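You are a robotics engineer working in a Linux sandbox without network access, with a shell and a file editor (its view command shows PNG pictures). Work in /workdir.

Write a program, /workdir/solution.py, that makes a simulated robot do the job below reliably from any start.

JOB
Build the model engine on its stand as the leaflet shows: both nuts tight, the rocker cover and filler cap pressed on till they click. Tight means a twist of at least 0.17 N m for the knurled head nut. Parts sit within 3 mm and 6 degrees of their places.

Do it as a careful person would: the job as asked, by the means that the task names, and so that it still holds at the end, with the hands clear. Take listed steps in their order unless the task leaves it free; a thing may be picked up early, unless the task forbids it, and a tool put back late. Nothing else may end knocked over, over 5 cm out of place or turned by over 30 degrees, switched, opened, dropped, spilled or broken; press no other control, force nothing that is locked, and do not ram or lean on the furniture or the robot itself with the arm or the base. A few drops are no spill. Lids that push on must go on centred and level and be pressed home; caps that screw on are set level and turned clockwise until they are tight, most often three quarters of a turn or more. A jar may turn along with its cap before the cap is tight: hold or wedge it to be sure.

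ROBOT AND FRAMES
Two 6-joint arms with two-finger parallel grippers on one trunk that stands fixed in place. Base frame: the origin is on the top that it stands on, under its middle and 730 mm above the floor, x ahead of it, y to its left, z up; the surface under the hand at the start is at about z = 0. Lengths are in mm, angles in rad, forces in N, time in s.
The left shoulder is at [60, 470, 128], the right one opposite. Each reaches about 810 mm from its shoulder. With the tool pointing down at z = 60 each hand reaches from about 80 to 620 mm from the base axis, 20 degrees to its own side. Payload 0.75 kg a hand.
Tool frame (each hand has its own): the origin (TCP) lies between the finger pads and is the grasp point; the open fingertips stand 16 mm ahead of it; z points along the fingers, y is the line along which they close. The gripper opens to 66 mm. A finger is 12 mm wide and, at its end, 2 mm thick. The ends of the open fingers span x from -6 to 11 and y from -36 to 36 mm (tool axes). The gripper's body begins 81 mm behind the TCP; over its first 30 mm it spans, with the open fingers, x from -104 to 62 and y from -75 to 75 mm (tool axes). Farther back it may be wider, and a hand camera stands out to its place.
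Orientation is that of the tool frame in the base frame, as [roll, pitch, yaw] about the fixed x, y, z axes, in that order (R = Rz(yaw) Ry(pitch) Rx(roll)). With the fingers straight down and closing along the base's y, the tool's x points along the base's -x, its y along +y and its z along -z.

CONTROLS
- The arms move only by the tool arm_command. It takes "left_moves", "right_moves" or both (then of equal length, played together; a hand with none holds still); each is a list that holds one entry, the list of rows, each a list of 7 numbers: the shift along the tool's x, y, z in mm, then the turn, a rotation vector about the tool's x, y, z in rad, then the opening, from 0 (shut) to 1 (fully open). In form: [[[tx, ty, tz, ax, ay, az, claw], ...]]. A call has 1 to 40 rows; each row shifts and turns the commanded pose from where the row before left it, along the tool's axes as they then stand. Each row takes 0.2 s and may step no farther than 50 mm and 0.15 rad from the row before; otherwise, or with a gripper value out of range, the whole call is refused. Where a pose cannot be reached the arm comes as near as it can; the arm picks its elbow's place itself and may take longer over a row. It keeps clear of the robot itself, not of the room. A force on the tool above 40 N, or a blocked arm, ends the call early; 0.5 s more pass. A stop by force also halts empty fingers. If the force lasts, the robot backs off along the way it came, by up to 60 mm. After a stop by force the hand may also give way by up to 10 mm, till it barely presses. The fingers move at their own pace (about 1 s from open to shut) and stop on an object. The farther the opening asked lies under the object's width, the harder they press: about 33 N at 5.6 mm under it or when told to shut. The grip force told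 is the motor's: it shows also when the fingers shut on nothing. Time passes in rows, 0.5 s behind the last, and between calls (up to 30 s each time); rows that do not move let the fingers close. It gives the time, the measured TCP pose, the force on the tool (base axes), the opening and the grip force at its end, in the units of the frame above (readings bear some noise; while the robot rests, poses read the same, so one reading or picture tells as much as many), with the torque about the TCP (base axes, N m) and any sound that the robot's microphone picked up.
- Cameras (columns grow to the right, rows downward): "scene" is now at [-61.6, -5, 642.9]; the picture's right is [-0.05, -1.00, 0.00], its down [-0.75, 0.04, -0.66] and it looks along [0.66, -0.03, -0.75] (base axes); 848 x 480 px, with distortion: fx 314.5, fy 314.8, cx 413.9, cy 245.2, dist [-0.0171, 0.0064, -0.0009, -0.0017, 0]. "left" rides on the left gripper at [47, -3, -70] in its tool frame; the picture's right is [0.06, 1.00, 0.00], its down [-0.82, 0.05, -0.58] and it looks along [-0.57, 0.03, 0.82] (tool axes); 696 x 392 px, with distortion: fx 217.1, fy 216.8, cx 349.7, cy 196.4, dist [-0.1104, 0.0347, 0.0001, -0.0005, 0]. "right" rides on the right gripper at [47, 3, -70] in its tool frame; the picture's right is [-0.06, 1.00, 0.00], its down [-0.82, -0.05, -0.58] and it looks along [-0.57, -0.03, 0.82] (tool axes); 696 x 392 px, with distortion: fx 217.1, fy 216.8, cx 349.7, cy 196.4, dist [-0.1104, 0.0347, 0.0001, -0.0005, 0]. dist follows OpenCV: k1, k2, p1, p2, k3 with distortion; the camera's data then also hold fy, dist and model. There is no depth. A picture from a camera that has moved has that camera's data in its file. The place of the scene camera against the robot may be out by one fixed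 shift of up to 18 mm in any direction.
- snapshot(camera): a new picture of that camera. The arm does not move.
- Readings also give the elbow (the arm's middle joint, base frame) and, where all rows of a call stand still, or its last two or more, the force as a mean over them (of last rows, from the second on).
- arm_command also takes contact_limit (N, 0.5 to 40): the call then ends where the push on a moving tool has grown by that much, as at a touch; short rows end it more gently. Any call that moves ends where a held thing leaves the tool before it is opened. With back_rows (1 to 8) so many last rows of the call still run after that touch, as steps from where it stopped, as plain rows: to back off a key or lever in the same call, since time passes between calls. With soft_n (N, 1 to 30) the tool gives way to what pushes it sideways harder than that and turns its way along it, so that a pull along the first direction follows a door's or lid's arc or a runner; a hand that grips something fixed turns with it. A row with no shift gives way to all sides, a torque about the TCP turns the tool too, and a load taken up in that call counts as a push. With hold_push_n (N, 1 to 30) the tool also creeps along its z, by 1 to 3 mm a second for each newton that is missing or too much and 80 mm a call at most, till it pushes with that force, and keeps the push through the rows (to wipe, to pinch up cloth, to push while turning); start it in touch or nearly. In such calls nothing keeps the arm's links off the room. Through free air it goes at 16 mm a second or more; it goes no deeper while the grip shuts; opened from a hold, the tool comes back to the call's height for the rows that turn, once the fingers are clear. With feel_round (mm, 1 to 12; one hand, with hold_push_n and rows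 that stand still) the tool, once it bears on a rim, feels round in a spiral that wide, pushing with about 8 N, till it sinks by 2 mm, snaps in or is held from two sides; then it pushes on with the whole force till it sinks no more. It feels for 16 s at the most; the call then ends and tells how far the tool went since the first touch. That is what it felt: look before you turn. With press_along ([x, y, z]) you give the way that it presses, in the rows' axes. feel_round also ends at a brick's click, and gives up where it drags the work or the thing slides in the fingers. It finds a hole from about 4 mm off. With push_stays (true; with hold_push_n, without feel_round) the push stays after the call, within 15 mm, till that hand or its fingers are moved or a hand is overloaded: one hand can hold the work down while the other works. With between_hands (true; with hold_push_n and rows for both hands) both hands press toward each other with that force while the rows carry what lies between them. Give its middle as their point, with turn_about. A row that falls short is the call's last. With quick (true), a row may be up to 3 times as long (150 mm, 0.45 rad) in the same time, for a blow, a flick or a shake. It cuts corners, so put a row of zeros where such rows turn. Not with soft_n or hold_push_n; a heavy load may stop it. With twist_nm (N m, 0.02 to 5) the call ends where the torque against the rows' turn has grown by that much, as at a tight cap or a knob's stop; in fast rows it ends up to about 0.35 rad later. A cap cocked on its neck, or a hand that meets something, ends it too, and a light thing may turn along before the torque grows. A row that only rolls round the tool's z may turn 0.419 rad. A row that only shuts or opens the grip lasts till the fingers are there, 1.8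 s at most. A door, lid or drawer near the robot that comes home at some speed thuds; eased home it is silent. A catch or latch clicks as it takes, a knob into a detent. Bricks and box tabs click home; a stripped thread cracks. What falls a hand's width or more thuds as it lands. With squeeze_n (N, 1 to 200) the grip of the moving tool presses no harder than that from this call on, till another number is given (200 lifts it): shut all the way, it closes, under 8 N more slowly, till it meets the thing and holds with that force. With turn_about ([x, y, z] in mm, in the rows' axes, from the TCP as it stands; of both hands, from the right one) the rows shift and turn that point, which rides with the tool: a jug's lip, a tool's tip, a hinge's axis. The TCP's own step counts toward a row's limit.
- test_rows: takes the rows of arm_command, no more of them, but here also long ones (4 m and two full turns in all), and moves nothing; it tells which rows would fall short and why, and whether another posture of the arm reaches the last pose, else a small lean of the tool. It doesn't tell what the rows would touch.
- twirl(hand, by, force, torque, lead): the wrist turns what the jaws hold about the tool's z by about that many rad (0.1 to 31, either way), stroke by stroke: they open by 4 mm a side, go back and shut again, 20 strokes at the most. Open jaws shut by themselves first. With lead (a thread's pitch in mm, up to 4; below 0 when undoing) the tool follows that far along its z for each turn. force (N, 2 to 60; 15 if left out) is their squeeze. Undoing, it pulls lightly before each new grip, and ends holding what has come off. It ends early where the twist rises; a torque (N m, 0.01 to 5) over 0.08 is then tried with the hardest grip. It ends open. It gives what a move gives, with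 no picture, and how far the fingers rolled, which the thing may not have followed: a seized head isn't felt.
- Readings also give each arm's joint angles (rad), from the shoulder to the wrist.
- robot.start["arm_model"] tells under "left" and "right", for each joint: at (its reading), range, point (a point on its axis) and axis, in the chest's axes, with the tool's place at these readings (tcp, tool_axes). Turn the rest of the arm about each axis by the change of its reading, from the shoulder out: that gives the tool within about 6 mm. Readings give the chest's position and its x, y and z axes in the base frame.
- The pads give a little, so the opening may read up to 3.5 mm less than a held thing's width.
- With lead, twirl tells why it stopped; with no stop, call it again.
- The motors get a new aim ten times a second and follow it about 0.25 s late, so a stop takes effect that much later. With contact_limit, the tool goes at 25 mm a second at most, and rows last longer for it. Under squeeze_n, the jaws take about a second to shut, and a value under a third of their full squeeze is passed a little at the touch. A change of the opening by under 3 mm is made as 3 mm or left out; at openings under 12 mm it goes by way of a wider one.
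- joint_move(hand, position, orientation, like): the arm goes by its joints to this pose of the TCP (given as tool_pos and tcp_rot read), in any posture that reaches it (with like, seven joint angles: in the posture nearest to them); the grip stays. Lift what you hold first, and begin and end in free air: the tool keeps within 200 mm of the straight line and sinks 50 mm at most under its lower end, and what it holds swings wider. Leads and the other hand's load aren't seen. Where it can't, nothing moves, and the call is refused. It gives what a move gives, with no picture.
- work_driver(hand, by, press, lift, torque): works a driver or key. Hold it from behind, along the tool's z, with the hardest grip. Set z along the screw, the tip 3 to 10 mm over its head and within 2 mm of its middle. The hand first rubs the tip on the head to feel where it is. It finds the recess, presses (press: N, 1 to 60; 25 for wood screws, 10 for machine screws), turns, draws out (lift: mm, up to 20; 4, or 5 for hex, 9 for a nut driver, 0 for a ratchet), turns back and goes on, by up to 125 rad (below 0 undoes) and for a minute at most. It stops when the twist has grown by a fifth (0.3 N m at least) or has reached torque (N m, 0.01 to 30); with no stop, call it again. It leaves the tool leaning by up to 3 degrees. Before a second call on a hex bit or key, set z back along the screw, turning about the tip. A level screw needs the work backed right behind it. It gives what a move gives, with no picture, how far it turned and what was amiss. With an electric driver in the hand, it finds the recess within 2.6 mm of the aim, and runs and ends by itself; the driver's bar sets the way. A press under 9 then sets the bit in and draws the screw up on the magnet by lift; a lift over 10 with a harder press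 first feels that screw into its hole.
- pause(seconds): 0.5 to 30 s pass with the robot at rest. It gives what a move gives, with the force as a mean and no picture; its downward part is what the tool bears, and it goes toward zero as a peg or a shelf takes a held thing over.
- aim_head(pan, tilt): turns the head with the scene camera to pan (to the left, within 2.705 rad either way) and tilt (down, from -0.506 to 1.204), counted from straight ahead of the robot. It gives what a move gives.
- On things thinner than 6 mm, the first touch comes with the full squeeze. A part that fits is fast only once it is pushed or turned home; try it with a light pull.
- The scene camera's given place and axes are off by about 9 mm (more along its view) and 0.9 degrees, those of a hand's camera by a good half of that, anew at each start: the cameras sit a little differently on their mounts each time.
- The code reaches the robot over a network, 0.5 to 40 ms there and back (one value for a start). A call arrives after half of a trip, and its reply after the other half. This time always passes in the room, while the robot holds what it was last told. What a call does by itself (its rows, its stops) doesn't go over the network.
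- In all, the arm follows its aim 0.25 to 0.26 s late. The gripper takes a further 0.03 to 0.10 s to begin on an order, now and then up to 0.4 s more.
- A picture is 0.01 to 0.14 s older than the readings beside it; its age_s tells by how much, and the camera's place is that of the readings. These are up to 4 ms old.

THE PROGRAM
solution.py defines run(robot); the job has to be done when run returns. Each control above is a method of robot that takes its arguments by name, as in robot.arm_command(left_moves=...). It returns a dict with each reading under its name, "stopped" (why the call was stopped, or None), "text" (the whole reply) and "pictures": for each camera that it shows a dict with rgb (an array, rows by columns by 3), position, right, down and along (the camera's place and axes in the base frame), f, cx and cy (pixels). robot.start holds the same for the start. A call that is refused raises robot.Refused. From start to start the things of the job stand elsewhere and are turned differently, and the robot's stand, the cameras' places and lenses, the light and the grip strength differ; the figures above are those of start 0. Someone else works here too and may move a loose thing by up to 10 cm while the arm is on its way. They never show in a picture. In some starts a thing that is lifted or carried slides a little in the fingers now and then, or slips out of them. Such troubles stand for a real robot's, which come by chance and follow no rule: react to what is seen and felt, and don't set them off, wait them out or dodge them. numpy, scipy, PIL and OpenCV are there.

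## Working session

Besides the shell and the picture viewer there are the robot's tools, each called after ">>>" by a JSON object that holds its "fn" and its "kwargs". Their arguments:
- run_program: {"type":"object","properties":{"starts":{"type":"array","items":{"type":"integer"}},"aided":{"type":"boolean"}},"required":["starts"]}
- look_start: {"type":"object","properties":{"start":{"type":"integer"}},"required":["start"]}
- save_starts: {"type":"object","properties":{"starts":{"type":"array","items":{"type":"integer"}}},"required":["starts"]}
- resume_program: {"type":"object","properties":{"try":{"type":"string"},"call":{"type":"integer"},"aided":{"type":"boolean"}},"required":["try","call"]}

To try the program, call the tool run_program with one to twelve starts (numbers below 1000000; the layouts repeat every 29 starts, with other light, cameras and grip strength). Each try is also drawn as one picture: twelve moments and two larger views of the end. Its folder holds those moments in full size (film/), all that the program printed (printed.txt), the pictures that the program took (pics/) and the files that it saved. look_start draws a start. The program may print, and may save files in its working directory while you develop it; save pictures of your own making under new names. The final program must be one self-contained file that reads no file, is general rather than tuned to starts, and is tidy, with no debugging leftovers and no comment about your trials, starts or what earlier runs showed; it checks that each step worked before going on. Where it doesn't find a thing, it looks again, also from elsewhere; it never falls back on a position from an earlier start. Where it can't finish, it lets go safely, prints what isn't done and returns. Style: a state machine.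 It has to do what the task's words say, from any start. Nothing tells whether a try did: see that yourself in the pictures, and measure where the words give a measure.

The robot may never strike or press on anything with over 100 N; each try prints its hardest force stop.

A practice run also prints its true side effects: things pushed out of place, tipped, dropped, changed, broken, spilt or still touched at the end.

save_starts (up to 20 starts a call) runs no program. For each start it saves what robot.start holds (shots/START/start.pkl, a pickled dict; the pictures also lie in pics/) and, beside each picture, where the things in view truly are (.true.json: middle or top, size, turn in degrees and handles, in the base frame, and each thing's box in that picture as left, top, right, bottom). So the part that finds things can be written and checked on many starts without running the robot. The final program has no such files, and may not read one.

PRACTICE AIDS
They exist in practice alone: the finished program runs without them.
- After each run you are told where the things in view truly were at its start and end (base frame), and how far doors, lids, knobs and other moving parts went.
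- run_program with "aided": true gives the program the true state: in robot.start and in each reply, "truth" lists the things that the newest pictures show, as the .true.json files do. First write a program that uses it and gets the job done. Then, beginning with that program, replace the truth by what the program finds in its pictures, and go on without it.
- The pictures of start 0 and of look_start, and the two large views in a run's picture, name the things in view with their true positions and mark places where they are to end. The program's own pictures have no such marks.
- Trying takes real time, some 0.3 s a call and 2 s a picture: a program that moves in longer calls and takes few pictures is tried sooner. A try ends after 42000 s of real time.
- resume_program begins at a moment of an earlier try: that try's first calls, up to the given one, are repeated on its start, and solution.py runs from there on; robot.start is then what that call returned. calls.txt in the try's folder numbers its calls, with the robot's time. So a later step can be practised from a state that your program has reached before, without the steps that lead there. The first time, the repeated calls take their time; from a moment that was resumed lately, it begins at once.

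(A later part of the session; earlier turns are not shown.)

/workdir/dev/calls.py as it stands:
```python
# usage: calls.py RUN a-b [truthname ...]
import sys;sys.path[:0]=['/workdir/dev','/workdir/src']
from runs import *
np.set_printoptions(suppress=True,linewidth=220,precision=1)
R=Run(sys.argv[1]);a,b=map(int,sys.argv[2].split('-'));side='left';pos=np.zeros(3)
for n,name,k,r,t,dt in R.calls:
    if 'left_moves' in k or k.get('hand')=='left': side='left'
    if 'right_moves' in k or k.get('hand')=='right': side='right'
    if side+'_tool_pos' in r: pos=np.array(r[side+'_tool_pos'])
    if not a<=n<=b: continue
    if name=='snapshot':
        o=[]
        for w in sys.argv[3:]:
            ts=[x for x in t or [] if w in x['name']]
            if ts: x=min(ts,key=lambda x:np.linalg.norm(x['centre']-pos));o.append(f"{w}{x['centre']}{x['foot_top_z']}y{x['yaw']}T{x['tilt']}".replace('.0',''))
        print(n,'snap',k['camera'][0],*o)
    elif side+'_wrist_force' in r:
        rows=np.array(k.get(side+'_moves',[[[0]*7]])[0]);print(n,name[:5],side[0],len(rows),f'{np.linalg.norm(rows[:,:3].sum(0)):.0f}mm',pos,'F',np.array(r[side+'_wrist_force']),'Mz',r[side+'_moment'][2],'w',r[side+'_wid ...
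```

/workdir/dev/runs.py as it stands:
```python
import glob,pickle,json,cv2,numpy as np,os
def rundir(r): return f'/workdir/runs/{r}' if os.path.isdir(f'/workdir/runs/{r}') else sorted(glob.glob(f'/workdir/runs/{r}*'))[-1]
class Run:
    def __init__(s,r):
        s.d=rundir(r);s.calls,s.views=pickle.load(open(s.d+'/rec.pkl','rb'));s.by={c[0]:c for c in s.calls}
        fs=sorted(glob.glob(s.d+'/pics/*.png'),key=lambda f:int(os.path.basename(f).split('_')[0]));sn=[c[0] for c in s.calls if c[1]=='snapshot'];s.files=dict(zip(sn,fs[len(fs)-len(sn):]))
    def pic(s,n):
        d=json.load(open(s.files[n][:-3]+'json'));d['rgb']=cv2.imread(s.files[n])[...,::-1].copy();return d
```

>>> {"fn": "run_program", "kwargs": {"starts": [436,437,438,439,440,441,442,443,444,445,446,447], "aided": true}}

```text
start 436: the program ran to its end; ended at 1105 s after 1000 calls; force stops 0; side effects: none; picture: runs/058_start436/film.png
truly, at the start (base frame, mm): engine display stand middle [362.0, -39.0, 70.0], turned -90.0 degrees; model engine block middle [477.0, 165.0, 30.0], turned -90.0 degrees; model piston middle [537.0, 209.0, 12.0], turned 149.0 degrees; model piston middle [245.0, 355.0, 10.0], turned 3.0 degrees; model piston middle [462.0, 353.0, 10.0], turned 179.0 degrees; model piston middle [206.0, 103.0, 21.0], turned -42.0 degrees; model head gasket middle [392.0, 165.0, 19.0], turned -90.0 degrees; model cylinder head middle [461.0, -252.0, 28.0], turned -90.0 degrees; model air cleaner middle [353.0, -255.0, 18.0], turned 146.0 degrees; model exhaust stack middle [335.0, -387.0, 39.0], turned -18.0 degrees; model radiator core middle [452.0, 283.0, 54.0], turned -90.0 degrees; model oil filter middle [288.0, 197.0, 26.0], turned 82.0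 degrees; knurled head nut middle [242.0, -359.0, 16.0], turned 175.0 degrees; knurled head nut middle [380.0, -359.0, 16.0], turned -161.0 degrees; model rocker cover middle [234.0, -62.0, 21.0], turned -122.0 degrees; model filler cap middle [500.0, -445.0, 7.0], turned -148.0 degrees
truly, at the end (base frame, mm): engine display stand middle [360.0, -38.0, 70.0], turned -89.0 degrees; model engine block middle [360.0, -45.0, 74.0], turned 91.0 degrees; model head gasket middle [360.0, -45.0, 96.0], turned -89.0 degrees; model cylinder head middle [364.0, -45.0, 116.0], turned -89.0 degrees; model air cleaner middle [404.0, -44.0, 134.0], turned 133.0 degrees; model exhaust stack middle [323.0, -74.0, 143.0], turned 29.0 degrees; model radiator core middle [358.0, 51.0, 70.0], turned -89.0 degrees; model oil filter middle [317.0, 5.0, 42.0], turned -51.0 degrees; knurled head nut middle [359.0, 10.0, 124.0], turned -148.0 degrees; knurled head nut middle [361.0, -102.0, 124.0], turned -122.0 degrees; model rocker cover middle [360.0, -45.0, 129.0], turned -89.0 degrees; model filler cap middle [360.0, -45.0, 141.0], turned -27.0 degrees; silicone tub middle [647.0, 443.0, 50.0], turned -76.0 degrees; yellow resin bottle middle [677.0, -477.0, 63.0], turned -98.0 degrees; teal resin bottle middle [647.0, -572.0, 63.0], turned -118.0 degrees; engine project board middle [362.0, -47.0, 12.0], turned -90.0 degrees
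LEFT []

start 437: the program ran to its end; ended at 1247 s after 1292 calls; force stops 0; side effects: none; picture: runs/058_start437/film.png
truly, at the start (base frame, mm): engine display stand middle [261.0, -163.0, 69.0], turned -6.0 degrees; model engine block middle [477.0, 165.0, 30.0], turned -90.0 degrees; model piston middle [207.0, 18.0, 21.0], turned 165.0 degrees; model piston middle [232.0, -45.0, 21.0], turned -72.0 degrees; model piston middle [223.0, 285.0, 21.0], turned -176.0 degrees; model piston middle [271.0, 306.0, 21.0], turned 178.0 degrees; model head gasket middle [392.0, 165.0, 19.0], turned -90.0 degrees; model cylinder head middle [461.0, -252.0, 28.0], turned -90.0 degrees; model air cleaner middle [295.0, -361.0, 18.0], turned 63.0 degrees; model exhaust stack middle [387.0, -274.0, 39.0], turned 19.0 degrees; model radiator core middle [452.0, 283.0, 54.0], turned -90.0 degrees; model oil filter middle [264.0, 108.0, 26.0], turned 72.0 degrees; knurled head nut middle [396.0, -458.0, 7.0], turned -106.0 degrees; knurled head nut middle [336.0, -281.0, 16.0], turned 149.0 degrees; model rocker cover middle [210.0, -301.0, 21.0], turned -17.0 degrees; model filler cap middle [470.0, -378.0, 16.0], turned 121.0 degrees
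truly, at the end (base frame, mm): engine display stand middle [244.0, -121.0, 69.0], turned -32.0 degrees; model engine block middle [250.0, -125.0, 73.0], turned -32.0 degrees; model head gasket middle [249.0, -125.0, 95.0], turned 148.0 degrees; model cylinder head middle [251.0, -122.0, 115.0], turned -32.0 degrees; model air cleaner middle [271.0, -88.0, 133.0], turned 106.0 degrees; model exhaust stack middle [251.0, -172.0, 142.0], turned 63.0 degrees; model radiator core middle [168.0, -74.0, 67.0], turned -32.0 degrees; model oil filter middle [184.0, -133.0, 40.0], turned 88.0 degrees; knurled head nut middle [297.0, -155.0, 124.0], turned -130.0 degrees; knurled head nut middle [202.0, -95.0, 122.0], turned -160.0 degrees; model rocker cover middle [248.0, -125.0, 128.0], turned 148.0 degrees; model filler cap middle [248.0, -125.0, 140.0], turned 176.0 degrees; yellow resin bottle middle [677.0, -477.0, 63.0], turned -98.0 degrees; silicone tub middle [647.0, 443.0, 50.0], turned -76.0 degrees; teal resin bottle middle [647.0, -572.0, 63.0], turned -118.0 degrees; engine project board middle [362.0, -47.0, 12.0], turned -90.0 degrees
LEFT [] stopped in row 6 (right hand): the held thing left the tool; the commanded pose is now the measured one

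start 438: the program ran to its end; ended at 1026 s after 854 calls; force stops 0; side effects: none; picture: runs/058_start438/film.png
truly, at the start (base frame, mm): engine display stand middle [369.0, 9.0, 70.0], turned -172.0 degrees; model engine block middle [469.0, 160.0, 30.0], turned -90.0 degrees; model piston middle [245.0, 139.0, 21.0], turned 84.0 degrees; model piston middle [267.0, 264.0, 21.0], turned 144.0 degrees; model piston middle [508.0, 283.0, 21.0], turned -93.0 degrees; model piston middle [424.0, 352.0, 12.0], turned 82.0 degrees; model head gasket middle [384.0, 160.0, 19.0], turned -90.0 degrees; model cylinder head middle [454.0, -257.0, 28.0], turned -90.0 degrees; model air cleaner middle [272.0, -395.0, 18.0], turned -105.0 degrees; model exhaust stack middle [257.0, -315.0, 39.0], turned 117.0 degrees; model radiator core middle [444.0, 278.0, 54.0], turned -90.0 degrees; model oil filter middle [379.0, 352.0, 17.0], turned 121.0 degrees; knurled head nut middle [433.0, -418.0, 16.0], turned 9.0 degrees; knurled head nut middle [374.0, -168.0, 16.0], turned -173.0 degrees; model rocker cover middle [201.0, -320.0, 21.0], turned 103.0 degrees; model filler cap middle [211.0, -40.0, 16.0], turned -85.0 degrees
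truly, at the end (base frame, mm): engine display stand middle [349.0, -37.0, 70.0], turned 168.0 degrees; model engine block middle [342.0, -36.0, 74.0], turned 169.0 degrees; model piston middle [305.0, -29.0, 82.0], turned 135.0 degrees; model piston middle [330.0, -34.0, 75.0], turned 152.0 degrees; model piston middle [379.0, -43.0, 83.0], turned -94.0 degrees; model piston middle [354.0, -38.0, 76.0], turned 39.0 degrees; model head gasket middle [342.0, -35.0, 96.0], turned -12.0 degrees; model cylinder head middle [340.0, -39.0, 116.0], turned 168.0 degrees; model air cleaner middle [331.0, -78.0, 134.0], turned -42.0 degrees; model exhaust stack middle [321.0, 8.0, 143.0], turned 150.0 degrees; model radiator core middle [436.0, -55.0, 70.0], turned -12.0 degrees; model oil filter middle [401.0, -5.0, 42.0], turned 30.0 degrees; knurled head nut middle [286.0, -24.0, 124.0], turned 62.0 degrees; knurled head nut middle [396.0, -47.0, 124.0], turned 170.0 degrees; model rocker cover middle [341.0, -35.0, 129.0], turned -12.0 degrees; model filler cap middle [341.0, -35.0, 141.0], turned 23.0 degrees
LEFT [] stopped in row 1 (right hand): the held thing left the tool; the commanded pose is now the measured one

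start 439: the program ran to its end; ended at 1068 s after 966 calls; force stops 0; side effects: none; picture: runs/058_start439/film.png
truly, at the start (base frame, mm): engine display stand middle [352.0, -37.0, 70.0], turned -89.0 degrees; model engine block middle [462.0, 103.0, 30.0], turned -102.0 degrees; model piston middle [540.0, 292.0, 12.0], turned -35.0 degrees; model piston middle [202.0, -86.0, 21.0], turned 20.0 degrees; model piston middle [259.0, 329.0, 21.0], turned -45.0 degrees; model piston middle [505.0, 253.0, 21.0], turned 89.0 degrees; model head gasket middle [380.0, 168.0, 19.0], turned -89.0 degrees; model cylinder head middle [453.0, -249.0, 28.0], turned -89.0 degrees; model air cleaner middle [425.0, -430.0, 16.0], turned 118.0 degrees; model exhaust stack middle [296.0, -247.0, 39.0], turned -60.0 degrees; model radiator core middle [439.0, 286.0, 54.0], turned -89.0 degrees; model oil filter middle [206.0, 268.0, 26.0], turned 94.0 degrees; knurled head nut middle [225.0, 2.0, 16.0], turned 129.0 degrees; knurled head nut middle [204.0, 80.0, 16.0], turned -25.0 degrees; model rocker cover middle [204.0, -304.0, 21.0], turned 104.0 degrees; model filler cap middle [358.0, -245.0, 16.0], turned -55.0 degrees
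truly, at the end (base frame, mm): engine display stand middle [350.0, -36.0, 70.0], turned -89.0 degrees; model engine block middle [351.0, -45.0, 74.0], turned -90.0 degrees; model head gasket middle [350.0, -44.0, 96.0], turned -89.0 degrees; model cylinder head middle [355.0, -44.0, 116.0], turned -89.0 degrees; model air cleaner middle [395.0, -44.0, 134.0], turned -148.0 degrees; model exhaust stack middle [313.0, -72.0, 143.0], turned -28.0 degrees; model radiator core middle [349.0, 52.0, 70.0], turned -89.0 degrees; model oil filter middle [308.0, 7.0, 42.0], turned 171.0 degrees; knurled head nut middle [351.0, -100.0, 124.0], turned 49.0 degrees; knurled head nut middle [350.0, 12.0, 124.0], turned -51.0 degrees; model rocker cover middle [351.0, -44.0, 129.0], turned 90.0 degrees; model filler cap middle [351.0, -44.0, 141.0], turned -23.0 degrees; silicone tub middle [647.0, 443.0, 50.0], turned -76.0 degrees; yellow resin bottle middle [677.0, -477.0, 63.0], turned -98.0 degrees; engine project board middle [352.0, -45.0, 12.0], turned -89.0 degrees; teal resin bottle middle [647.0, -572.0, 63.0], turned -118.0 degrees
LEFT []

start 440: the program ran to its end; ended at 1033 s after 1052 calls; force stops 0; side effects: none; picture: runs/058_start440/film.png
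truly, at the start (base frame, mm): engine display stand middle [259.0, -91.0, 69.0], turned -170.0 degrees; model engine block middle [433.0, -74.0, 30.0], turned 77.0 degrees; model piston middle [517.0, 294.0, 21.0], turned -101.0 degrees; model piston middle [374.0, 61.0, 21.0], turned -173.0 degrees; model piston middle [235.0, 20.0, 21.0], turned -78.0 degrees; model piston middle [243.0, 217.0, 21.0], turned 91.0 degrees; model head gasket middle [392.0, 165.0, 19.0], turned -90.0 degrees; model cylinder head middle [461.0, -252.0, 28.0], turned -90.0 degrees; model air cleaner middle [265.0, -386.0, 18.0], turned -114.0 degrees; model exhaust stack middle [382.0, -416.0, 39.0], turned -176.0 degrees; model radiator core middle [452.0, 283.0, 54.0], turned -90.0 degrees; model oil filter middle [302.0, 279.0, 26.0], turned 116.0 degrees; knurled head nut middle [247.0, 140.0, 16.0], turned -87.0 degrees; knurled head nut middle [517.0, -371.0, 16.0], turned 173.0 degrees; model rocker cover middle [269.0, -221.0, 21.0], turned 137.0 degrees; model filler cap middle [223.0, -332.0, 16.0], turned 22.0 degrees
truly, at the end (base frame, mm): engine display stand middle [251.0, -77.0, 68.0], turned 178.0 degrees; model engine block middle [243.0, -77.0, 73.0], turned -2.0 degrees; model head gasket middle [243.0, -77.0, 95.0], turned 178.0 degrees; model cylinder head middle [243.0, -80.0, 115.0], turned 178.0 degrees; model air cleaner middle [241.0, -120.0, 133.0], turned -42.0 degrees; model exhaust stack middle [216.0, -37.0, 141.0], turned -106.0 degrees; model radiator core middle [340.0, -81.0, 70.0], turned -2.0 degrees; model oil filter middle [297.0, -37.0, 41.0], turned 86.0 degrees; knurled head nut middle [298.0, -79.0, 123.0], turned -97.0 degrees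; knurled head nut middle [186.0, -75.0, 122.0], turned 145.0 degrees; model rocker cover middle [243.0, -76.0, 128.0], turned -2.0 degrees; model filler cap middle [242.0, -76.0, 140.0], turned 50.0 degrees; engine project board middle [362.0, -47.0, 12.0], turned -90.0 degrees; yellow resin bottle middle [677.0, -477.0, 63.0], turned -98.0 degrees; silicone tub middle [647.0, 443.0, 50.0], turned -76.0 degrees; teal resin bottle middle [647.0, -572.0, 63.0], turned -118.0 degrees
LEFT []

start 441: the program ran to its end; ended at 1196 s after 1082 calls; force stops 0; side effects: none; picture: runs/058_start441/film.png
truly, at the start (base frame, mm): engine display stand middle [334.0, -77.0, 70.0], turned -161.0 degrees; model engine block middle [477.0, 165.0, 30.0], turned -90.0 degrees; model piston middle [299.0, 362.0, 10.0], turned -180.0 degrees; model piston middle [552.0, 320.0, 10.0], turned -92.0 degrees; model piston middle [226.0, 147.0, 21.0], turned 65.0 degrees; model piston middle [321.0, 77.0, 21.0], turned -141.0 degrees; model head gasket middle [392.0, 165.0, 19.0], turned -90.0 degrees; model cylinder head middle [461.0, -252.0, 28.0], turned -90.0 degrees; model air cleaner middle [353.0, -308.0, 18.0], turned 86.0 degrees; model exhaust stack middle [222.0, -313.0, 39.0], turned 44.0 degrees; model radiator core middle [452.0, 283.0, 54.0], turned -90.0 degrees; model oil filter middle [228.0, 214.0, 26.0], turned 6.0 degrees; knurled head nut middle [270.0, -232.0, 16.0], turned 149.0 degrees; knurled head nut middle [418.0, -409.0, 16.0], turned -89.0 degrees; model rocker cover middle [308.0, -404.0, 21.0], turned -69.0 degrees; model filler cap middle [252.0, -396.0, 16.0], turned 131.0 degrees
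truly, at the end (base frame, mm): engine display stand middle [315.0, -59.0, 70.0], turned 176.0 degrees; model engine block middle [307.0, -59.0, 74.0], turned -4.0 degrees; model piston middle [294.0, -58.0, 76.0], turned -61.0 degrees; model piston middle [269.0, -56.0, 82.0], turned 83.0 degrees; model piston middle [344.0, -61.0, 83.0], turned 106.0 degrees; model piston middle [319.0, -60.0, 76.0], turned -141.0 degrees; model head gasket middle [308.0, -59.0, 96.0], turned 176.0 degrees; model cylinder head middle [307.0, -63.0, 116.0], turned 176.0 degrees; model air cleaner middle [304.0, -102.0, 134.0], turned 156.0 degrees; model exhaust stack middle [283.0, -18.0, 143.0], turned 69.0 degrees; model radiator core middle [404.0, -66.0, 70.0], turned -4.0 degrees; model oil filter middle [362.0, -21.0, 42.0], turned -12.0 degrees; knurled head nut middle [363.0, -63.0, 124.0], turned 157.0 degrees; knurled head nut middle [252.0, -55.0, 124.0], turned 16.0 degrees; model rocker cover middle [307.0, -59.0, 129.0], turned -4.0 degrees; model filler cap middle [307.0, -59.0, 141.0], turned -173.0 degrees
LEFT []

start 442: the program ran to its end; ended at 1089 s after 1035 calls; force stops 0; side effects: none; picture: runs/058_start442/film.png
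truly, at the start (base frame, mm): engine display stand middle [376.0, -32.0, 70.0], turned -179.0 degrees; model engine block middle [471.0, 182.0, 30.0], turned 83.0 degrees; model piston middle [269.0, 78.0, 21.0], turned -140.0 degrees; model piston middle [229.0, 267.0, 21.0], turned 64.0 degrees; model piston middle [272.0, 287.0, 21.0], turned 75.0 degrees; model piston middle [510.0, 310.0, 21.0], turned 89.0 degrees; model head gasket middle [392.0, 165.0, 19.0], turned -90.0 degrees; model cylinder head middle [461.0, -252.0, 28.0], turned -90.0 degrees; model air cleaner middle [333.0, -349.0, 18.0], turned 169.0 degrees; model exhaust stack middle [269.0, -127.0, 39.0], turned 104.0 degrees; model radiator core middle [452.0, 283.0, 54.0], turned -90.0 degrees; model oil filter middle [176.0, 103.0, 10.0], turned -90.0 degrees; knurled head nut middle [299.0, -288.0, 16.0], turned -50.0 degrees; knurled head nut middle [304.0, -403.0, 16.0], turned -83.0 degrees; model rocker cover middle [360.0, -227.0, 21.0], turned -90.0 degrees; model filler cap middle [231.0, -71.0, 16.0], turned 108.0 degrees
truly, at the end (base frame, mm): engine display stand middle [358.0, -42.0, 70.0], turned 162.0 degrees; model engine block middle [351.0, -39.0, 74.0], turned -18.0 degrees; model piston middle [339.0, -35.0, 76.0], turned 174.0 degrees; model piston middle [315.0, -28.0, 82.0], turned 141.0 degrees; model piston middle [363.0, -43.0, 76.0], turned 39.0 degrees; model piston middle [386.0, -50.0, 82.0], turned 72.0 degrees; model head gasket middle [350.0, -39.0, 96.0], turned -18.0 degrees; model cylinder head middle [350.0, -43.0, 116.0], turned 163.0 degrees; model air cleaner middle [337.0, -81.0, 134.0], turned -134.0 degrees; model exhaust stack middle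 [335.0, 6.0, 143.0], turned 117.0 degrees; model radiator core middle [442.0, -69.0, 70.0], turned -18.0 degrees; model oil filter middle [412.0, -16.0, 42.0], turned -62.0 degrees; knurled head nut middle [403.0, -57.0, 124.0], turned -87.0 degrees; knurled head nut middle [297.0, -23.0, 124.0], turned -35.0 degrees; model rocker cover middle [351.0, -39.0, 129.0], turned 162.0 degrees; model filler cap middle [351.0, -39.0, 141.0], turned 123.0 degrees
LEFT [] the arm fell short

start 443: the program ran to its end; ended at 1179 s after 1078 calls; force stops 0; side effects: none; picture: runs/058_start443/film.png
truly, at the start (base frame, mm): engine display stand middle [362.0, -39.0, 70.0], turned -90.0 degrees; model engine block middle [467.0, 125.0, 30.0], turned 85.0 degrees; model piston middle [403.0, 349.0, 12.0], turned 107.0 degrees; model piston middle [203.0, 161.0, 21.0], turned 36.0 degrees; model piston middle [465.0, 324.0, 21.0], turned 96.0 degrees; model piston middle [219.0, 260.0, 21.0], turned -129.0 degrees; model head gasket middle [392.0, 165.0, 19.0], turned -90.0 degrees; model cylinder head middle [461.0, -252.0, 28.0], turned -90.0 degrees; model air cleaner middle [236.0, -68.0, 18.0], turned 119.0 degrees; model exhaust stack middle [248.0, -338.0, 39.0], turned -129.0 degrees; model radiator core middle [452.0, 283.0, 54.0], turned -90.0 degrees; model oil filter middle [549.0, 289.0, 10.0], turned 103.0 degrees; knurled head nut middle [407.0, -351.0, 16.0], turned 11.0 degrees; knurled head nut middle [347.0, -220.0, 16.0], turned -17.0 degrees; model rocker cover middle [286.0, -394.0, 21.0], turned 2.0 degrees; model filler cap middle [455.0, -360.0, 16.0], turned 136.0 degrees
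truly, at the end (base frame, mm): engine display stand middle [361.0, -40.0, 70.0], turned -92.0 degrees; model engine block middle [362.0, -49.0, 74.0], turned 88.0 degrees; model head gasket middle [361.0, -48.0, 96.0], turned -92.0 degrees; model cylinder head middle [364.0, -49.0, 116.0], turned -92.0 degrees; model air cleaner middle [405.0, -50.0, 134.0], turned 87.0 degrees; model exhaust stack middle [322.0, -75.0, 143.0], turned -113.0 degrees; model radiator core middle [365.0, 48.0, 70.0], turned -92.0 degrees; model oil filter middle [321.0, 5.0, 42.0], turned -63.0 degrees; knurled head nut middle [359.0, -104.0, 124.0], turned -19.0 degrees; knurled head nut middle [363.0, 8.0, 124.0], turned -18.0 degrees; model rocker cover middle [361.0, -49.0, 129.0], turned 88.0 degrees; model filler cap middle [361.0, -49.0, 141.0], turned 180.0 degrees; yellow resin bottle middle [677.0, -477.0, 63.0], turned -98.0 degrees; silicone tub middle [647.0, 443.0, 50.0], turned -76.0 degrees; engine project board middle [362.0, -47.0, 12.0], turned -90.0 degrees; teal resin bottle middle [647.0, -572.0, 63.0], turned -118.0 degrees
LEFT []

start 444: the program ran to its end; ended at 1081 s after 1023 calls; force stops 0; side effects: none; picture: runs/058_start444/film.png
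truly, at the start (base frame, mm): engine display stand middle [362.0, -39.0, 70.0], turned -90.0 degrees; model engine block middle [477.0, 165.0, 30.0], turned -90.0 degrees; model piston middle [279.0, 264.0, 21.0], turned -113.0 degrees; model piston middle [406.0, 360.0, 10.0], turned -177.0 degrees; model piston middle [177.0, 125.0, 10.0], turned 82.0 degrees; model piston middle [277.0, 40.0, 21.0], turned 155.0 degrees; model head gasket middle [392.0, 165.0, 19.0], turned -90.0 degrees; model cylinder head middle [461.0, -252.0, 28.0], turned -90.0 degrees; model air cleaner middle [365.0, -426.0, 18.0], turned 12.0 degrees; model exhaust stack middle [415.0, -423.0, 39.0], turned 21.0 degrees; model radiator core middle [452.0, 283.0, 54.0], turned -90.0 degrees; model oil filter middle [291.0, 211.0, 26.0], turned 175.0 degrees; knurled head nut middle [225.0, 21.0, 16.0], turned -80.0 degrees; knurled head nut middle [487.0, -416.0, 16.0], turned 138.0 degrees; model rocker cover middle [258.0, -331.0, 21.0], turned 41.0 degrees; model filler cap middle [275.0, -63.0, 16.0], turned -123.0 degrees
truly, at the end (base frame, mm): engine display stand middle [362.0, -37.0, 70.0], turned -90.0 degrees; model engine block middle [361.0, -45.0, 74.0], turned 90.0 degrees; model head gasket middle [362.0, -45.0, 96.0], turned -91.0 degrees; model cylinder head middle [366.0, -45.0, 116.0], turned -91.0 degrees; model air cleaner middle [406.0, -45.0, 134.0], turned 13.0 degrees; model exhaust stack middle [324.0, -72.0, 143.0], turned 51.0 degrees; model radiator core middle [362.0, 51.0, 70.0], turned -90.0 degrees; model oil filter middle [320.0, 6.0, 42.0], turned 54.0 degrees; knurled head nut middle [362.0, 11.0, 124.0], turned -81.0 degrees; knurled head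 nut middle [362.0, -101.0, 124.0], turned 168.0 degrees; model rocker cover middle [362.0, -45.0, 129.0], turned 90.0 degrees; model filler cap middle [362.0, -45.0, 141.0], turned -93.0 degrees; silicone tub middle [647.0, 443.0, 50.0], turned -76.0 degrees; yellow resin bottle middle [677.0, -477.0, 63.0], turned -98.0 degrees; teal resin bottle middle [647.0, -572.0, 63.0], turned -118.0 degrees; engine project board middle [362.0, -47.0, 12.0], turned -90.0 degrees
LEFT []

start 445: the program ran to its end; ended at 931 s after 858 calls; force stops 0; side effects: engine radiator on the floor; engine block broken; cylinder head broken; oil filter is still touched; picture: runs/058_start445/film.png
truly, at the start (base frame, mm): engine display stand middle [405.0, -30.0, 70.0], turned 95.0 degrees; model engine block middle [477.0, 165.0, 30.0], turned -90.0 degrees; model piston middle [467.0, 349.0, 10.0], turned 1.0 degrees; model piston middle [541.0, 286.0, 12.0], turned -168.0 degrees; model piston middle [218.0, -52.0, 21.0], turned 65.0 degrees; model piston middle [242.0, 173.0, 21.0], turned 54.0 degrees; model head gasket middle [392.0, 165.0, 19.0], turned -90.0 degrees; model cylinder head middle [461.0, -252.0, 28.0], turned -90.0 degrees; model air cleaner middle [259.0, -400.0, 18.0], turned -180.0 degrees; model exhaust stack middle [335.0, -375.0, 39.0], turned 38.0 degrees; model radiator core middle [452.0, 283.0, 54.0], turned -90.0 degrees; model oil filter middle [315.0, 267.0, 26.0], turned -76.0 degrees; knurled head nut middle [277.0, -113.0, 16.0], turned -80.0 degrees; knurled head nut middle [246.0, -344.0, 16.0], turned -23.0 degrees; model rocker cover middle [490.0, -378.0, 21.0], turned 123.0 degrees; model filler cap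 middle [310.0, -271.0, 16.0], turned -132.0 degrees
truly, at the end (base frame, mm): engine display stand middle [388.0, -18.0, 70.0], turned 95.0 degrees; model engine block middle [-8547.0, 7949.0, -60668.0], turned -108.0 degrees; model piston middle [526.0, 36.0, 19.0], turned -113.0 degrees; model piston middle [183.0, 24.0, 10.0], turned -94.0 degrees; model piston middle [195.0, -8.0, 14.0], turned -47.0 degrees; model piston middle [178.0, 4.0, 12.0], turned -179.0 degrees; model head gasket middle [388.0, -10.0, 54.0], turned -86.0 degrees; model cylinder head middle [-8554.0, 8950.0, -60711.0], turned 94.0 degrees; model air cleaner middle [261.0, -403.0, 18.0], turned -180.0 degrees; model exhaust stack middle [348.0, -423.0, 18.0], turned -21.0 degrees; model oil filter middle [136.0, -396.0, 91.0], turned 144.0 degrees; knurled head nut middle [347.0, 769.0, 8.0], turned -28.0 degrees; knurled head nut middle [392.0, -66.0, 124.0], turned 128.0 degrees; model rocker cover middle [492.0, -381.0, 21.0], turned 123.0 degrees; model filler cap middle [312.0, -274.0, 16.0], turned -132.0 degrees; engine project board middle [365.0, -51.0, 12.0], turned -90.0 degrees
LEFT ['nut', 'rocker cover', 'filler cap', 'exhaust stack', 'air cleaner'] the fingers did not close on the nut

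start 446: the program ran to its end; ended at 1193 s after 1078 calls; force stops 0; side effects: none; picture: runs/058_start446/film.png
truly, at the start (base frame, mm): engine display stand middle [390.0, -51.0, 70.0], turned -69.0 degrees; model engine block middle [477.0, 165.0, 30.0], turned -90.0 degrees; model piston middle [406.0, 353.0, 10.0], turned -9.0 degrees; model piston middle [323.0, 106.0, 21.0], turned -124.0 degrees; model piston middle [352.0, 277.0, 21.0], turned -47.0 degrees; model piston middle [217.0, 47.0, 21.0], turned 153.0 degrees; model head gasket middle [392.0, 165.0, 19.0], turned -90.0 degrees; model cylinder head middle [461.0, -252.0, 28.0], turned -90.0 degrees; model air cleaner middle [295.0, -397.0, 18.0], turned 28.0 degrees; model exhaust stack middle [315.0, -210.0, 39.0], turned -90.0 degrees; model radiator core middle [452.0, 283.0, 54.0], turned -90.0 degrees; model oil filter middle [217.0, 199.0, 26.0], turned 131.0 degrees; knurled head nut middle [204.0, -37.0, 16.0], turned -104.0 degrees; knurled head nut middle [269.0, -119.0, 16.0], turned -102.0 degrees; model rocker cover middle [410.0, -436.0, 19.0], turned -33.0 degrees; model filler cap middle [345.0, -298.0, 16.0], turned -35.0 degrees
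truly, at the end (base frame, mm): engine display stand middle [358.0, -70.0, 70.0], turned -64.0 degrees; model engine block middle [362.0, -78.0, 74.0], turned -64.0 degrees; model piston middle [345.0, -45.0, 82.0], turned 62.0 degrees; model piston middle [367.0, -89.0, 75.0], turned -113.0 degrees; model piston middle [356.0, -67.0, 75.0], turned -70.0 degrees; model piston middle [378.0, -112.0, 82.0], turned -164.0 degrees; model head gasket middle [361.0, -78.0, 96.0], turned -64.0 degrees; model cylinder head middle [365.0, -77.0, 116.0], turned -64.0 degrees; model air cleaner middle [401.0, -59.0, 134.0], turned 69.0 degrees; model exhaust stack middle [340.0, -120.0, 143.0], turned -79.0 degrees; model radiator core middle [319.0, 10.0, 70.0], turned -64.0 degrees; model oil filter middle [301.0, -50.0, 42.0], turned 68.0 degrees; knurled head nut middle [337.0, -27.0, 124.0], turned 7.0 degrees; knurled head nut middle [387.0, -127.0, 124.0], turned -127.0 degrees; model rocker cover middle [362.0, -78.0, 129.0], turned 116.0 degrees; model filler cap middle [362.0, -78.0, 141.0], turned -10.0 degrees
LEFT [] the arm fell short

start 447: the program ran to its end; ended at 1251 s after 1164 calls; force stops 0; side effects: none; picture: runs/058_start447/film.png
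truly, at the start (base frame, mm): engine display stand middle [362.0, -39.0, 70.0], turned -90.0 degrees; model engine block middle [477.0, 165.0, 30.0], turned -90.0 degrees; model piston middle [305.0, 117.0, 21.0], turned 11.0 degrees; model piston middle [177.0, 23.0, 10.0], turned 90.0 degrees; model piston middle [274.0, 351.0, 12.0], turned -11.0 degrees; model piston middle [263.0, 225.0, 21.0], turned -23.0 degrees; model head gasket middle [392.0, 165.0, 19.0], turned -90.0 degrees; model cylinder head middle [461.0, -252.0, 28.0], turned -90.0 degrees; model air cleaner middle [361.0, -433.0, 16.0], turned 13.0 degrees; model exhaust stack middle [305.0, -350.0, 39.0], turned 23.0 degrees; model radiator core middle [452.0, 283.0, 54.0], turned -90.0 degrees; model oil filter middle [254.0, -30.0, 26.0], turned 171.0 degrees; knurled head nut middle [274.0, 44.0, 16.0], turned -1.0 degrees; knurled head nut middle [209.0, -73.0, 16.0], turned -118.0 degrees; model rocker cover middle [445.0, -383.0, 21.0], turned -151.0 degrees; model filler cap middle [286.0, -408.0, 16.0], turned 92.0 degrees
truly, at the end (base frame, mm): engine display stand middle [364.0, -42.0, 70.0], turned -90.0 degrees; model engine block middle [363.0, -51.0, 74.0], turned 90.0 degrees; model head gasket middle [363.0, -51.0, 96.0], turned -90.0 degrees; model cylinder head middle [367.0, -51.0, 116.0], turned -90.0 degrees; model air cleaner middle [407.0, -51.0, 134.0], turned 121.0 degrees; model exhaust stack middle [325.0, -79.0, 143.0], turned 55.0 degrees; model radiator core middle [363.0, 46.0, 70.0], turned -90.0 degrees; model oil filter middle [322.0, 2.0, 42.0], turned 124.0 degrees; knurled head nut middle [364.0, -106.0, 124.0], turned -43.0 degrees; knurled head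 nut middle [363.0, 6.0, 124.0], turned -114.0 degrees; model rocker cover middle [363.0, -51.0, 129.0], turned -90.0 degrees; model filler cap middle [363.0, -51.0, 141.0], turned 94.0 degrees; silicone tub middle [647.0, 443.0, 50.0], turned -76.0 degrees; engine project board middle [362.0, -47.0, 12.0], turned -90.0 degrees; yellow resin bottle middle [677.0, -477.0, 63.0], turned -98.0 degrees; teal resin bottle middle [647.0, -572.0, 63.0], turned -118.0 degrees
LEFT []
```

```bash
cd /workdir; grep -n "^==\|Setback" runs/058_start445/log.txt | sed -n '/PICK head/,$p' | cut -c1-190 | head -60
```

```text
419:== [608] t=580 real=1018 PICK head me [ 464.7 -252.7   22.7] z9.2 y-90.0 T0.1 | true [461.0, -252.0, 28.0] [9.0, 47.0] y-90.0 T0
427:== [620] t=595 real=1041 INSERT head me [ 463.8 -253.1   59.5] z46.0 y-89.9 T0.3 | true [460.0, -253.0, 64.0] [45.0, 83.0] y-90.0 T0
457:== [655] t=638 real=1202 CHECK head me [390.7 -15.5 109.6] z96.2 y96.1 T0.2 | true [387.0, -16.0, 116.0] [97.0, 135.0] y96.0 T0
462:== [657] t=640 real=1204 CHOOSE nut 
463:== [662] t=640 real=1205 PICK nut me [ 250.1 -345.    16. ] z9.0 y-0.8 T0.0 | true [246.0, -344.0, 16.0] [9.0, 23.0] y-23.0 T0
471:== [673] t=650 real=1216 INSERT nut me [ 249.2 -344.2   52.1] z45.1 y-0.1 T0.2 | true [245.0, -343.0, 52.0] [45.0, 59.0] y-22.0 T0
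484:== [687] t=663 real=1245 SCREW nut me [399.7 -71.8 123.1] z116.1 y-9.0 T0.2 | true [396.0, -71.0, 130.0] [123.0, 137.0] y-31.0 T0
488:== [696] t=678 real=1305 SCREW nut me [399.7 -71.3 130.2] z123.2 y-9.0 T0.2 | true [396.0, -71.0, 130.0] [123.0, 137.0] y-31.0 T0
493:== [705] t=694 real=1368 SCREW nut me [399.8 -71.8 129.9] z122.9 y-9.0 T0.2 | true [396.0, -72.0, 129.0] [122.0, 136.0] y96.0 T0
498:== [713] t=709 real=1424 SCREW nut me [399.2 -72.1 129.4] z122.4 y-9.4 T0.2 | true [395.0, -73.0, 129.0] [122.0, 136.0] y-129.0 T0
504:== [724] t=728 real=1486 SCREW nut me [399.2 -72.3 128.6] z121.6 y-9.4 T0.2 | true [395.0, -73.0, 128.0] [121.0, 135.0] y6.0 T0
510:== [733] t=745 real=1541 SCREW nut me [399.2 -72.5 128. ] z121.0 y-9.1 T0.3 | true [395.0, -73.0, 127.0] [120.0, 134.0] y142.0 T0
514:== [741] t=761 real=1617 SCREW nut me [398.2 -73.1 127.4] z120.4 y-9.8 T0.3 | true [394.0, -73.0, 127.0] [120.0, 134.0] y-85.0 T0
519:== [749] t=778 real=1679 SCREW nut me [397.7 -73.2 126.6] z119.6 y-10.1 T0.3 | true [394.0, -73.0, 126.0] [119.0, 133.0] y35.0 T0
524:== [758] t=798 real=1762 SCREW nut me [396.8 -73.7 125.9] z118.9 y-10.5 T0.3 | true [393.0, -74.0, 125.0] [118.0, 132.0] y150.0 T0
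528:== [766] t=816 real=1841 SCREW nut me [397.1 -74.1 125.3] z118.3 y-10.6 T0.3 | true [393.0, -74.0, 125.0] [118.0, 132.0] y-84.0 T0
533:== [776] t=831 real=1885 TIGHTEN nut me [396.1 -75.1 124.6] z117.6 y-11.1 T0.3 | true [392.0, -76.0, 124.0] [117.0, 131.0] y50.0 T0
538:== [788] t=844 real=1918 CHECK nut me [395.7 -75.5 124.4] z117.4 y-11.1 T0.3 | true [392.0, -76.0, 124.0] [117.0, 131.0] y-27.0 T0
543:== [790] t=846 real=1920 CHOOSE nut 
544:== [792] t=846 real=1921 PICK nut me [ 281.4 -113.7   16.1] z9.1 y3.1 T0.0 | true [277.0, -113.0, 16.0] [9.0, 23.0] y-80.0 T0
552:== [803] t=857 real=1932 INSERT nut me [ 280.2 -114.8   51.3] z44.3 y3.6 T0.6 | true [276.0, -114.0, 51.0] [44.0, 58.0] y-81.0 T1
565:== [817] t=870 real=1958 SCREW nut me [388.5  35.4 123.2] z116.2 y4.3 T0.1 | true [384.0, 36.0, 130.0] [123.0, 137.0] y-83.0 T0
571:== [830] t=889 real=2029 TIGHTEN nut me [387.9  35.7 129.4] z122.4 y4.6 T0.1 | true [384.0, 36.0, 130.0] [123.0, 137.0] y-83.0 T0
575:Setback: the fingers did not close on the nut
576:== [835] t=896 real=2039 RECOVER nut me [387.6  35.7 129.3] z122.3 y4.9 T0.1 | true [392.0, -66.0, 124.0] [117.0, 131.0] y128.0 T0
577:== [837] t=899 real=2041 SCREW nut me [387.6  35.7 129.3] z122.3 y4.9 T0.1 | true [392.0, -66.0, 124.0] [117.0, 131.0] y128.0 T0
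580:Setback: the fingers did not close on the nut
581:== [842] t=907 real=2048 RECOVER nut me [387.6  35.7 129.3] z122.3 y4.9 T0.1 | true [392.0, -66.0, 124.0] [117.0, 131.0] y128.0 T0
582:== [844] t=910 real=2051 SCREW nut me [387.6  35.7 129.3] z122.3 y4.9 T0.1 | true [392.0, -66.0, 124.0] [117.0, 131.0] y128.0 T0
586:Setback: the fingers did not close on the nut
587:== [851] t=920 real=2059 RECOVER nut me [387.6  35.7 129.3] z122.3 y4.9 T0.1 | true [392.0, -66.0, 124.0] [117.0, 131.0] y128.0 T0
588:== [853] t=923 real=2061 SCREW nut me [387.6  35.7 129.3] z122.3 y4.9 T0.1 | true [392.0, -66.0, 124.0] [117.0, 131.0] y128.0 T0
591:Setback: the fingers did not close on the nut
592:== [858] t=931 real=2068 RECOVER nut me [387.6  35.7 129.3] z122.3 y4.9 T0.1 | true [392.0, -66.0, 124.0] [117.0, 131.0] y128.0 T0
```

View /workdir/runs/058_start445/film.png

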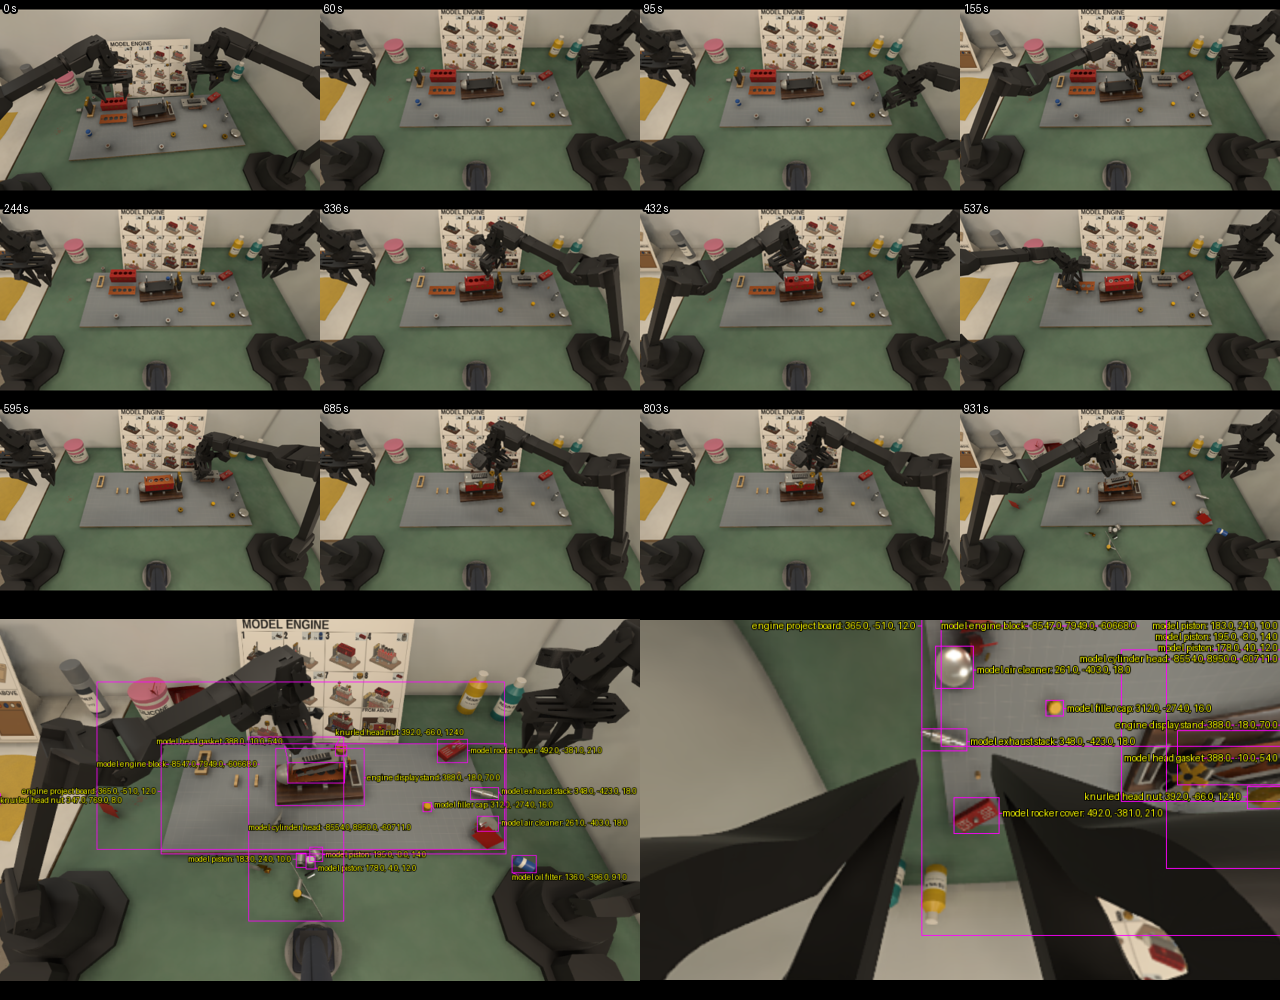

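```bash
cd /workdir && sed -n 552,576p runs/058_start445/log.txt | cut -c1-250; python3 dev/calls.py 058_start445 812-836 2>&1 | cut -c1-230
```

```text
== [803] t=857 real=1932 INSERT nut me [ 280.2 -114.8   51.3] z44.3 y3.6 T0.6 | true [276.0, -114.0, 51.0] [44.0, 58.0] y-81.0 T1
  [804] look s stand:108,0.83,0.2 block:41,0.98,0.2 head:236,0.83,0.9
  [806] look r nut:35,0.97,0.4 stand:16,0.78,0.5 head:108,0.63,2.5
  [808] look r nut:35,0.96,0.2 stand:19,0.73,0.6 head:119,0.64,1.1
  [810] look r nut:35,0.94,0.1 stand:17,0.71,0.5 head:117,0.68,1.0
   align [0. 0. 0.] [ 1.2 -0.9 -0. ] -0.0 5.9
  [812] look r nut:35,0.95,0.1 stand:18,0.84,0.5 head:116,0.70,1.1
   align [0. 0. 0.] [-0.1 -0.5 -0. ] -0.0 5.3
      sink 11.3 F0 -> 11.5 [-0.5 -0.2  0. ] [4.  9.1 1.2] 0.7
      sink 4.0 F0 -> 8.8 [-0.8  0.1  0. ] [4.9 7.9 0.9] 0.3
      sink 3.0 F0 -> 7.1 [-0.8 -0.   0. ] [5.1 8.9 2. ] 0.3
  [816] look r nut:34,0.97,1.1 head:106,0.73,0.4
   end 7.5 [-0.7 -0.1  0. ] 0.1
== [817] t=870 real=1958 SCREW nut me [388.5  35.4 123.2] z116.2 y4.3 T0.1 | true [384.0, 36.0, 130.0] [123.0, 137.0] y-83.0 T0
  [823] look l nut:54,0.92,2.3 head:167,0.56,2.2
      nut miss [-0.4  0.7 -3.3] [ 56.4   0.3 113.7] -0.2
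  [827] arm_command stopped in row 3 (left hand): the torque grew by the amount asked; the commanded pose is now the measured one {}
   stroke -2.32 -0.07 20.7 [ 0.6 -0.4 17.1]
  [830] arm_command None {'heard': 'crash, crash, thud, thud, thud, thud'}
== [830] t=889 real=2029 TIGHTEN nut me [387.9  35.7 129.4] z122.4 y4.6 T0.1 | true [384.0, 36.0, 130.0] [123.0, 137.0] y-83.0 T0
  [831] arm_command None {'heard': 'thud, thud, thud, thud'}
  [833] look l stand:17,0.75,0.6 nut:55,0.14,1.1! head:154,0.06,0.0!
      nut miss [-0.4 -0.4  1.5] [ 56.4   0.3 113.6] 1.3
Setback: the fingers did not close on the nut
== [835] t=896 real=2039 RECOVER nut me [387.6  35.7 129.3] z122.3 y4.9 T0.1 | true [392.0, -66.0, 124.0] [117.0, 131.0] y128.0 T0
812 snap r
813 arm_c r 4 10mm [385.1  31.2 144. ] F [4.  9.1 1.2] Mz -0.06 w 21.6  
814 arm_c r 2 1mm [384.8  31.4 141.3] F [4.9 7.9 0.9] Mz -0.05 w 21.3  
815 arm_c r 2 3mm [384.7  31.2 139.6] F [5.1 8.9 2. ] Mz -0.03 w 21.3  
816 snap r
817 arm_c r 2 4mm [384.8  31.2 139.6] F [2.6 3.5 0.9] Mz -0.04 w 31.2  
818 arm_c r 5 18mm [384.7  30.9 164.6] F [-4.1 -6.3 -2.5] Mz 0.08 w 31.2  
819 arm_c r 16 469mm [ 297.7 -402.7  230.7] F [3.2 0.6 0.8] Mz 0.07 w 31.2  
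820 arm_c l 14 394mm [386.2  34.3 161.2] F [-4.8  8.5 -3.2] Mz 0.02 w 36.7  
821 arm_c l 3 7mm [385.2  35.3 151.6] F [ 6.1 -9.1  2.1] Mz 0.05 w 36.7  
822 arm_c l 7 0mm [385.5  36.5 151.6] F [ 6.8 -9.   2.5] Mz -0.04 w 36.7  
823 snap l
824 arm_c l 6 13mm [388.8  37.6 140.7] F [ 6.1 -7.9  2.2] Mz -0.04 w 36.7  
825 arm_c l 2 17mm [386.5  38.1 134.6] F [-2.3  3.8 -0.2] Mz 0.02 w 36.7  
826 arm_c l 2 7mm [386.8  38.4 132.6] F [0.1 0.  0.2] Mz -0.01 w 20.7  
827 arm_c l 14 0mm [387.2  38.  132.5] F [ 0.9 -1.5  0. ] Mz -0.07 w 20.7  stopped in row 3 (left hand): the torque grew by t
829 joint l 1 0mm [387.2  37.9 132.5] F [-1.5  0.2 -0.2] Mz 0.14 w 20.7  
830 arm_c l 2 2mm [390.2  39.6 142.6] F [-0.2 -1.8  1.2] Mz 0.06 w 30.6 crash, crash, thud, thud, thud, thud 
831 arm_c l 3 12mm [388.3  37.4 149.3] F [-6.   8.2 -1.6] Mz -0.04 w 30.6 thud, thud, thud, thud 
832 arm_c l 1 0mm [387.6  37.6 149.4] F [-4.8  8.4 -2.1] Mz -0.02 w 36.5  
833 snap l
834 arm_c l 6 3mm [386.1  36.9 139.4] F [ 5.3 -7.3  1.3] Mz -0.01 w 36.5  
835 arm_c l 2 6mm [386.2  36.7 139.2] F [-1.7  2.2 -1.3] Mz -0.02 w 0.0  
836 pause l 1 0mm [386.2  36.7 139.2] F [-1.   2.1 -1. ] Mz -0.05 w 0.0  
```

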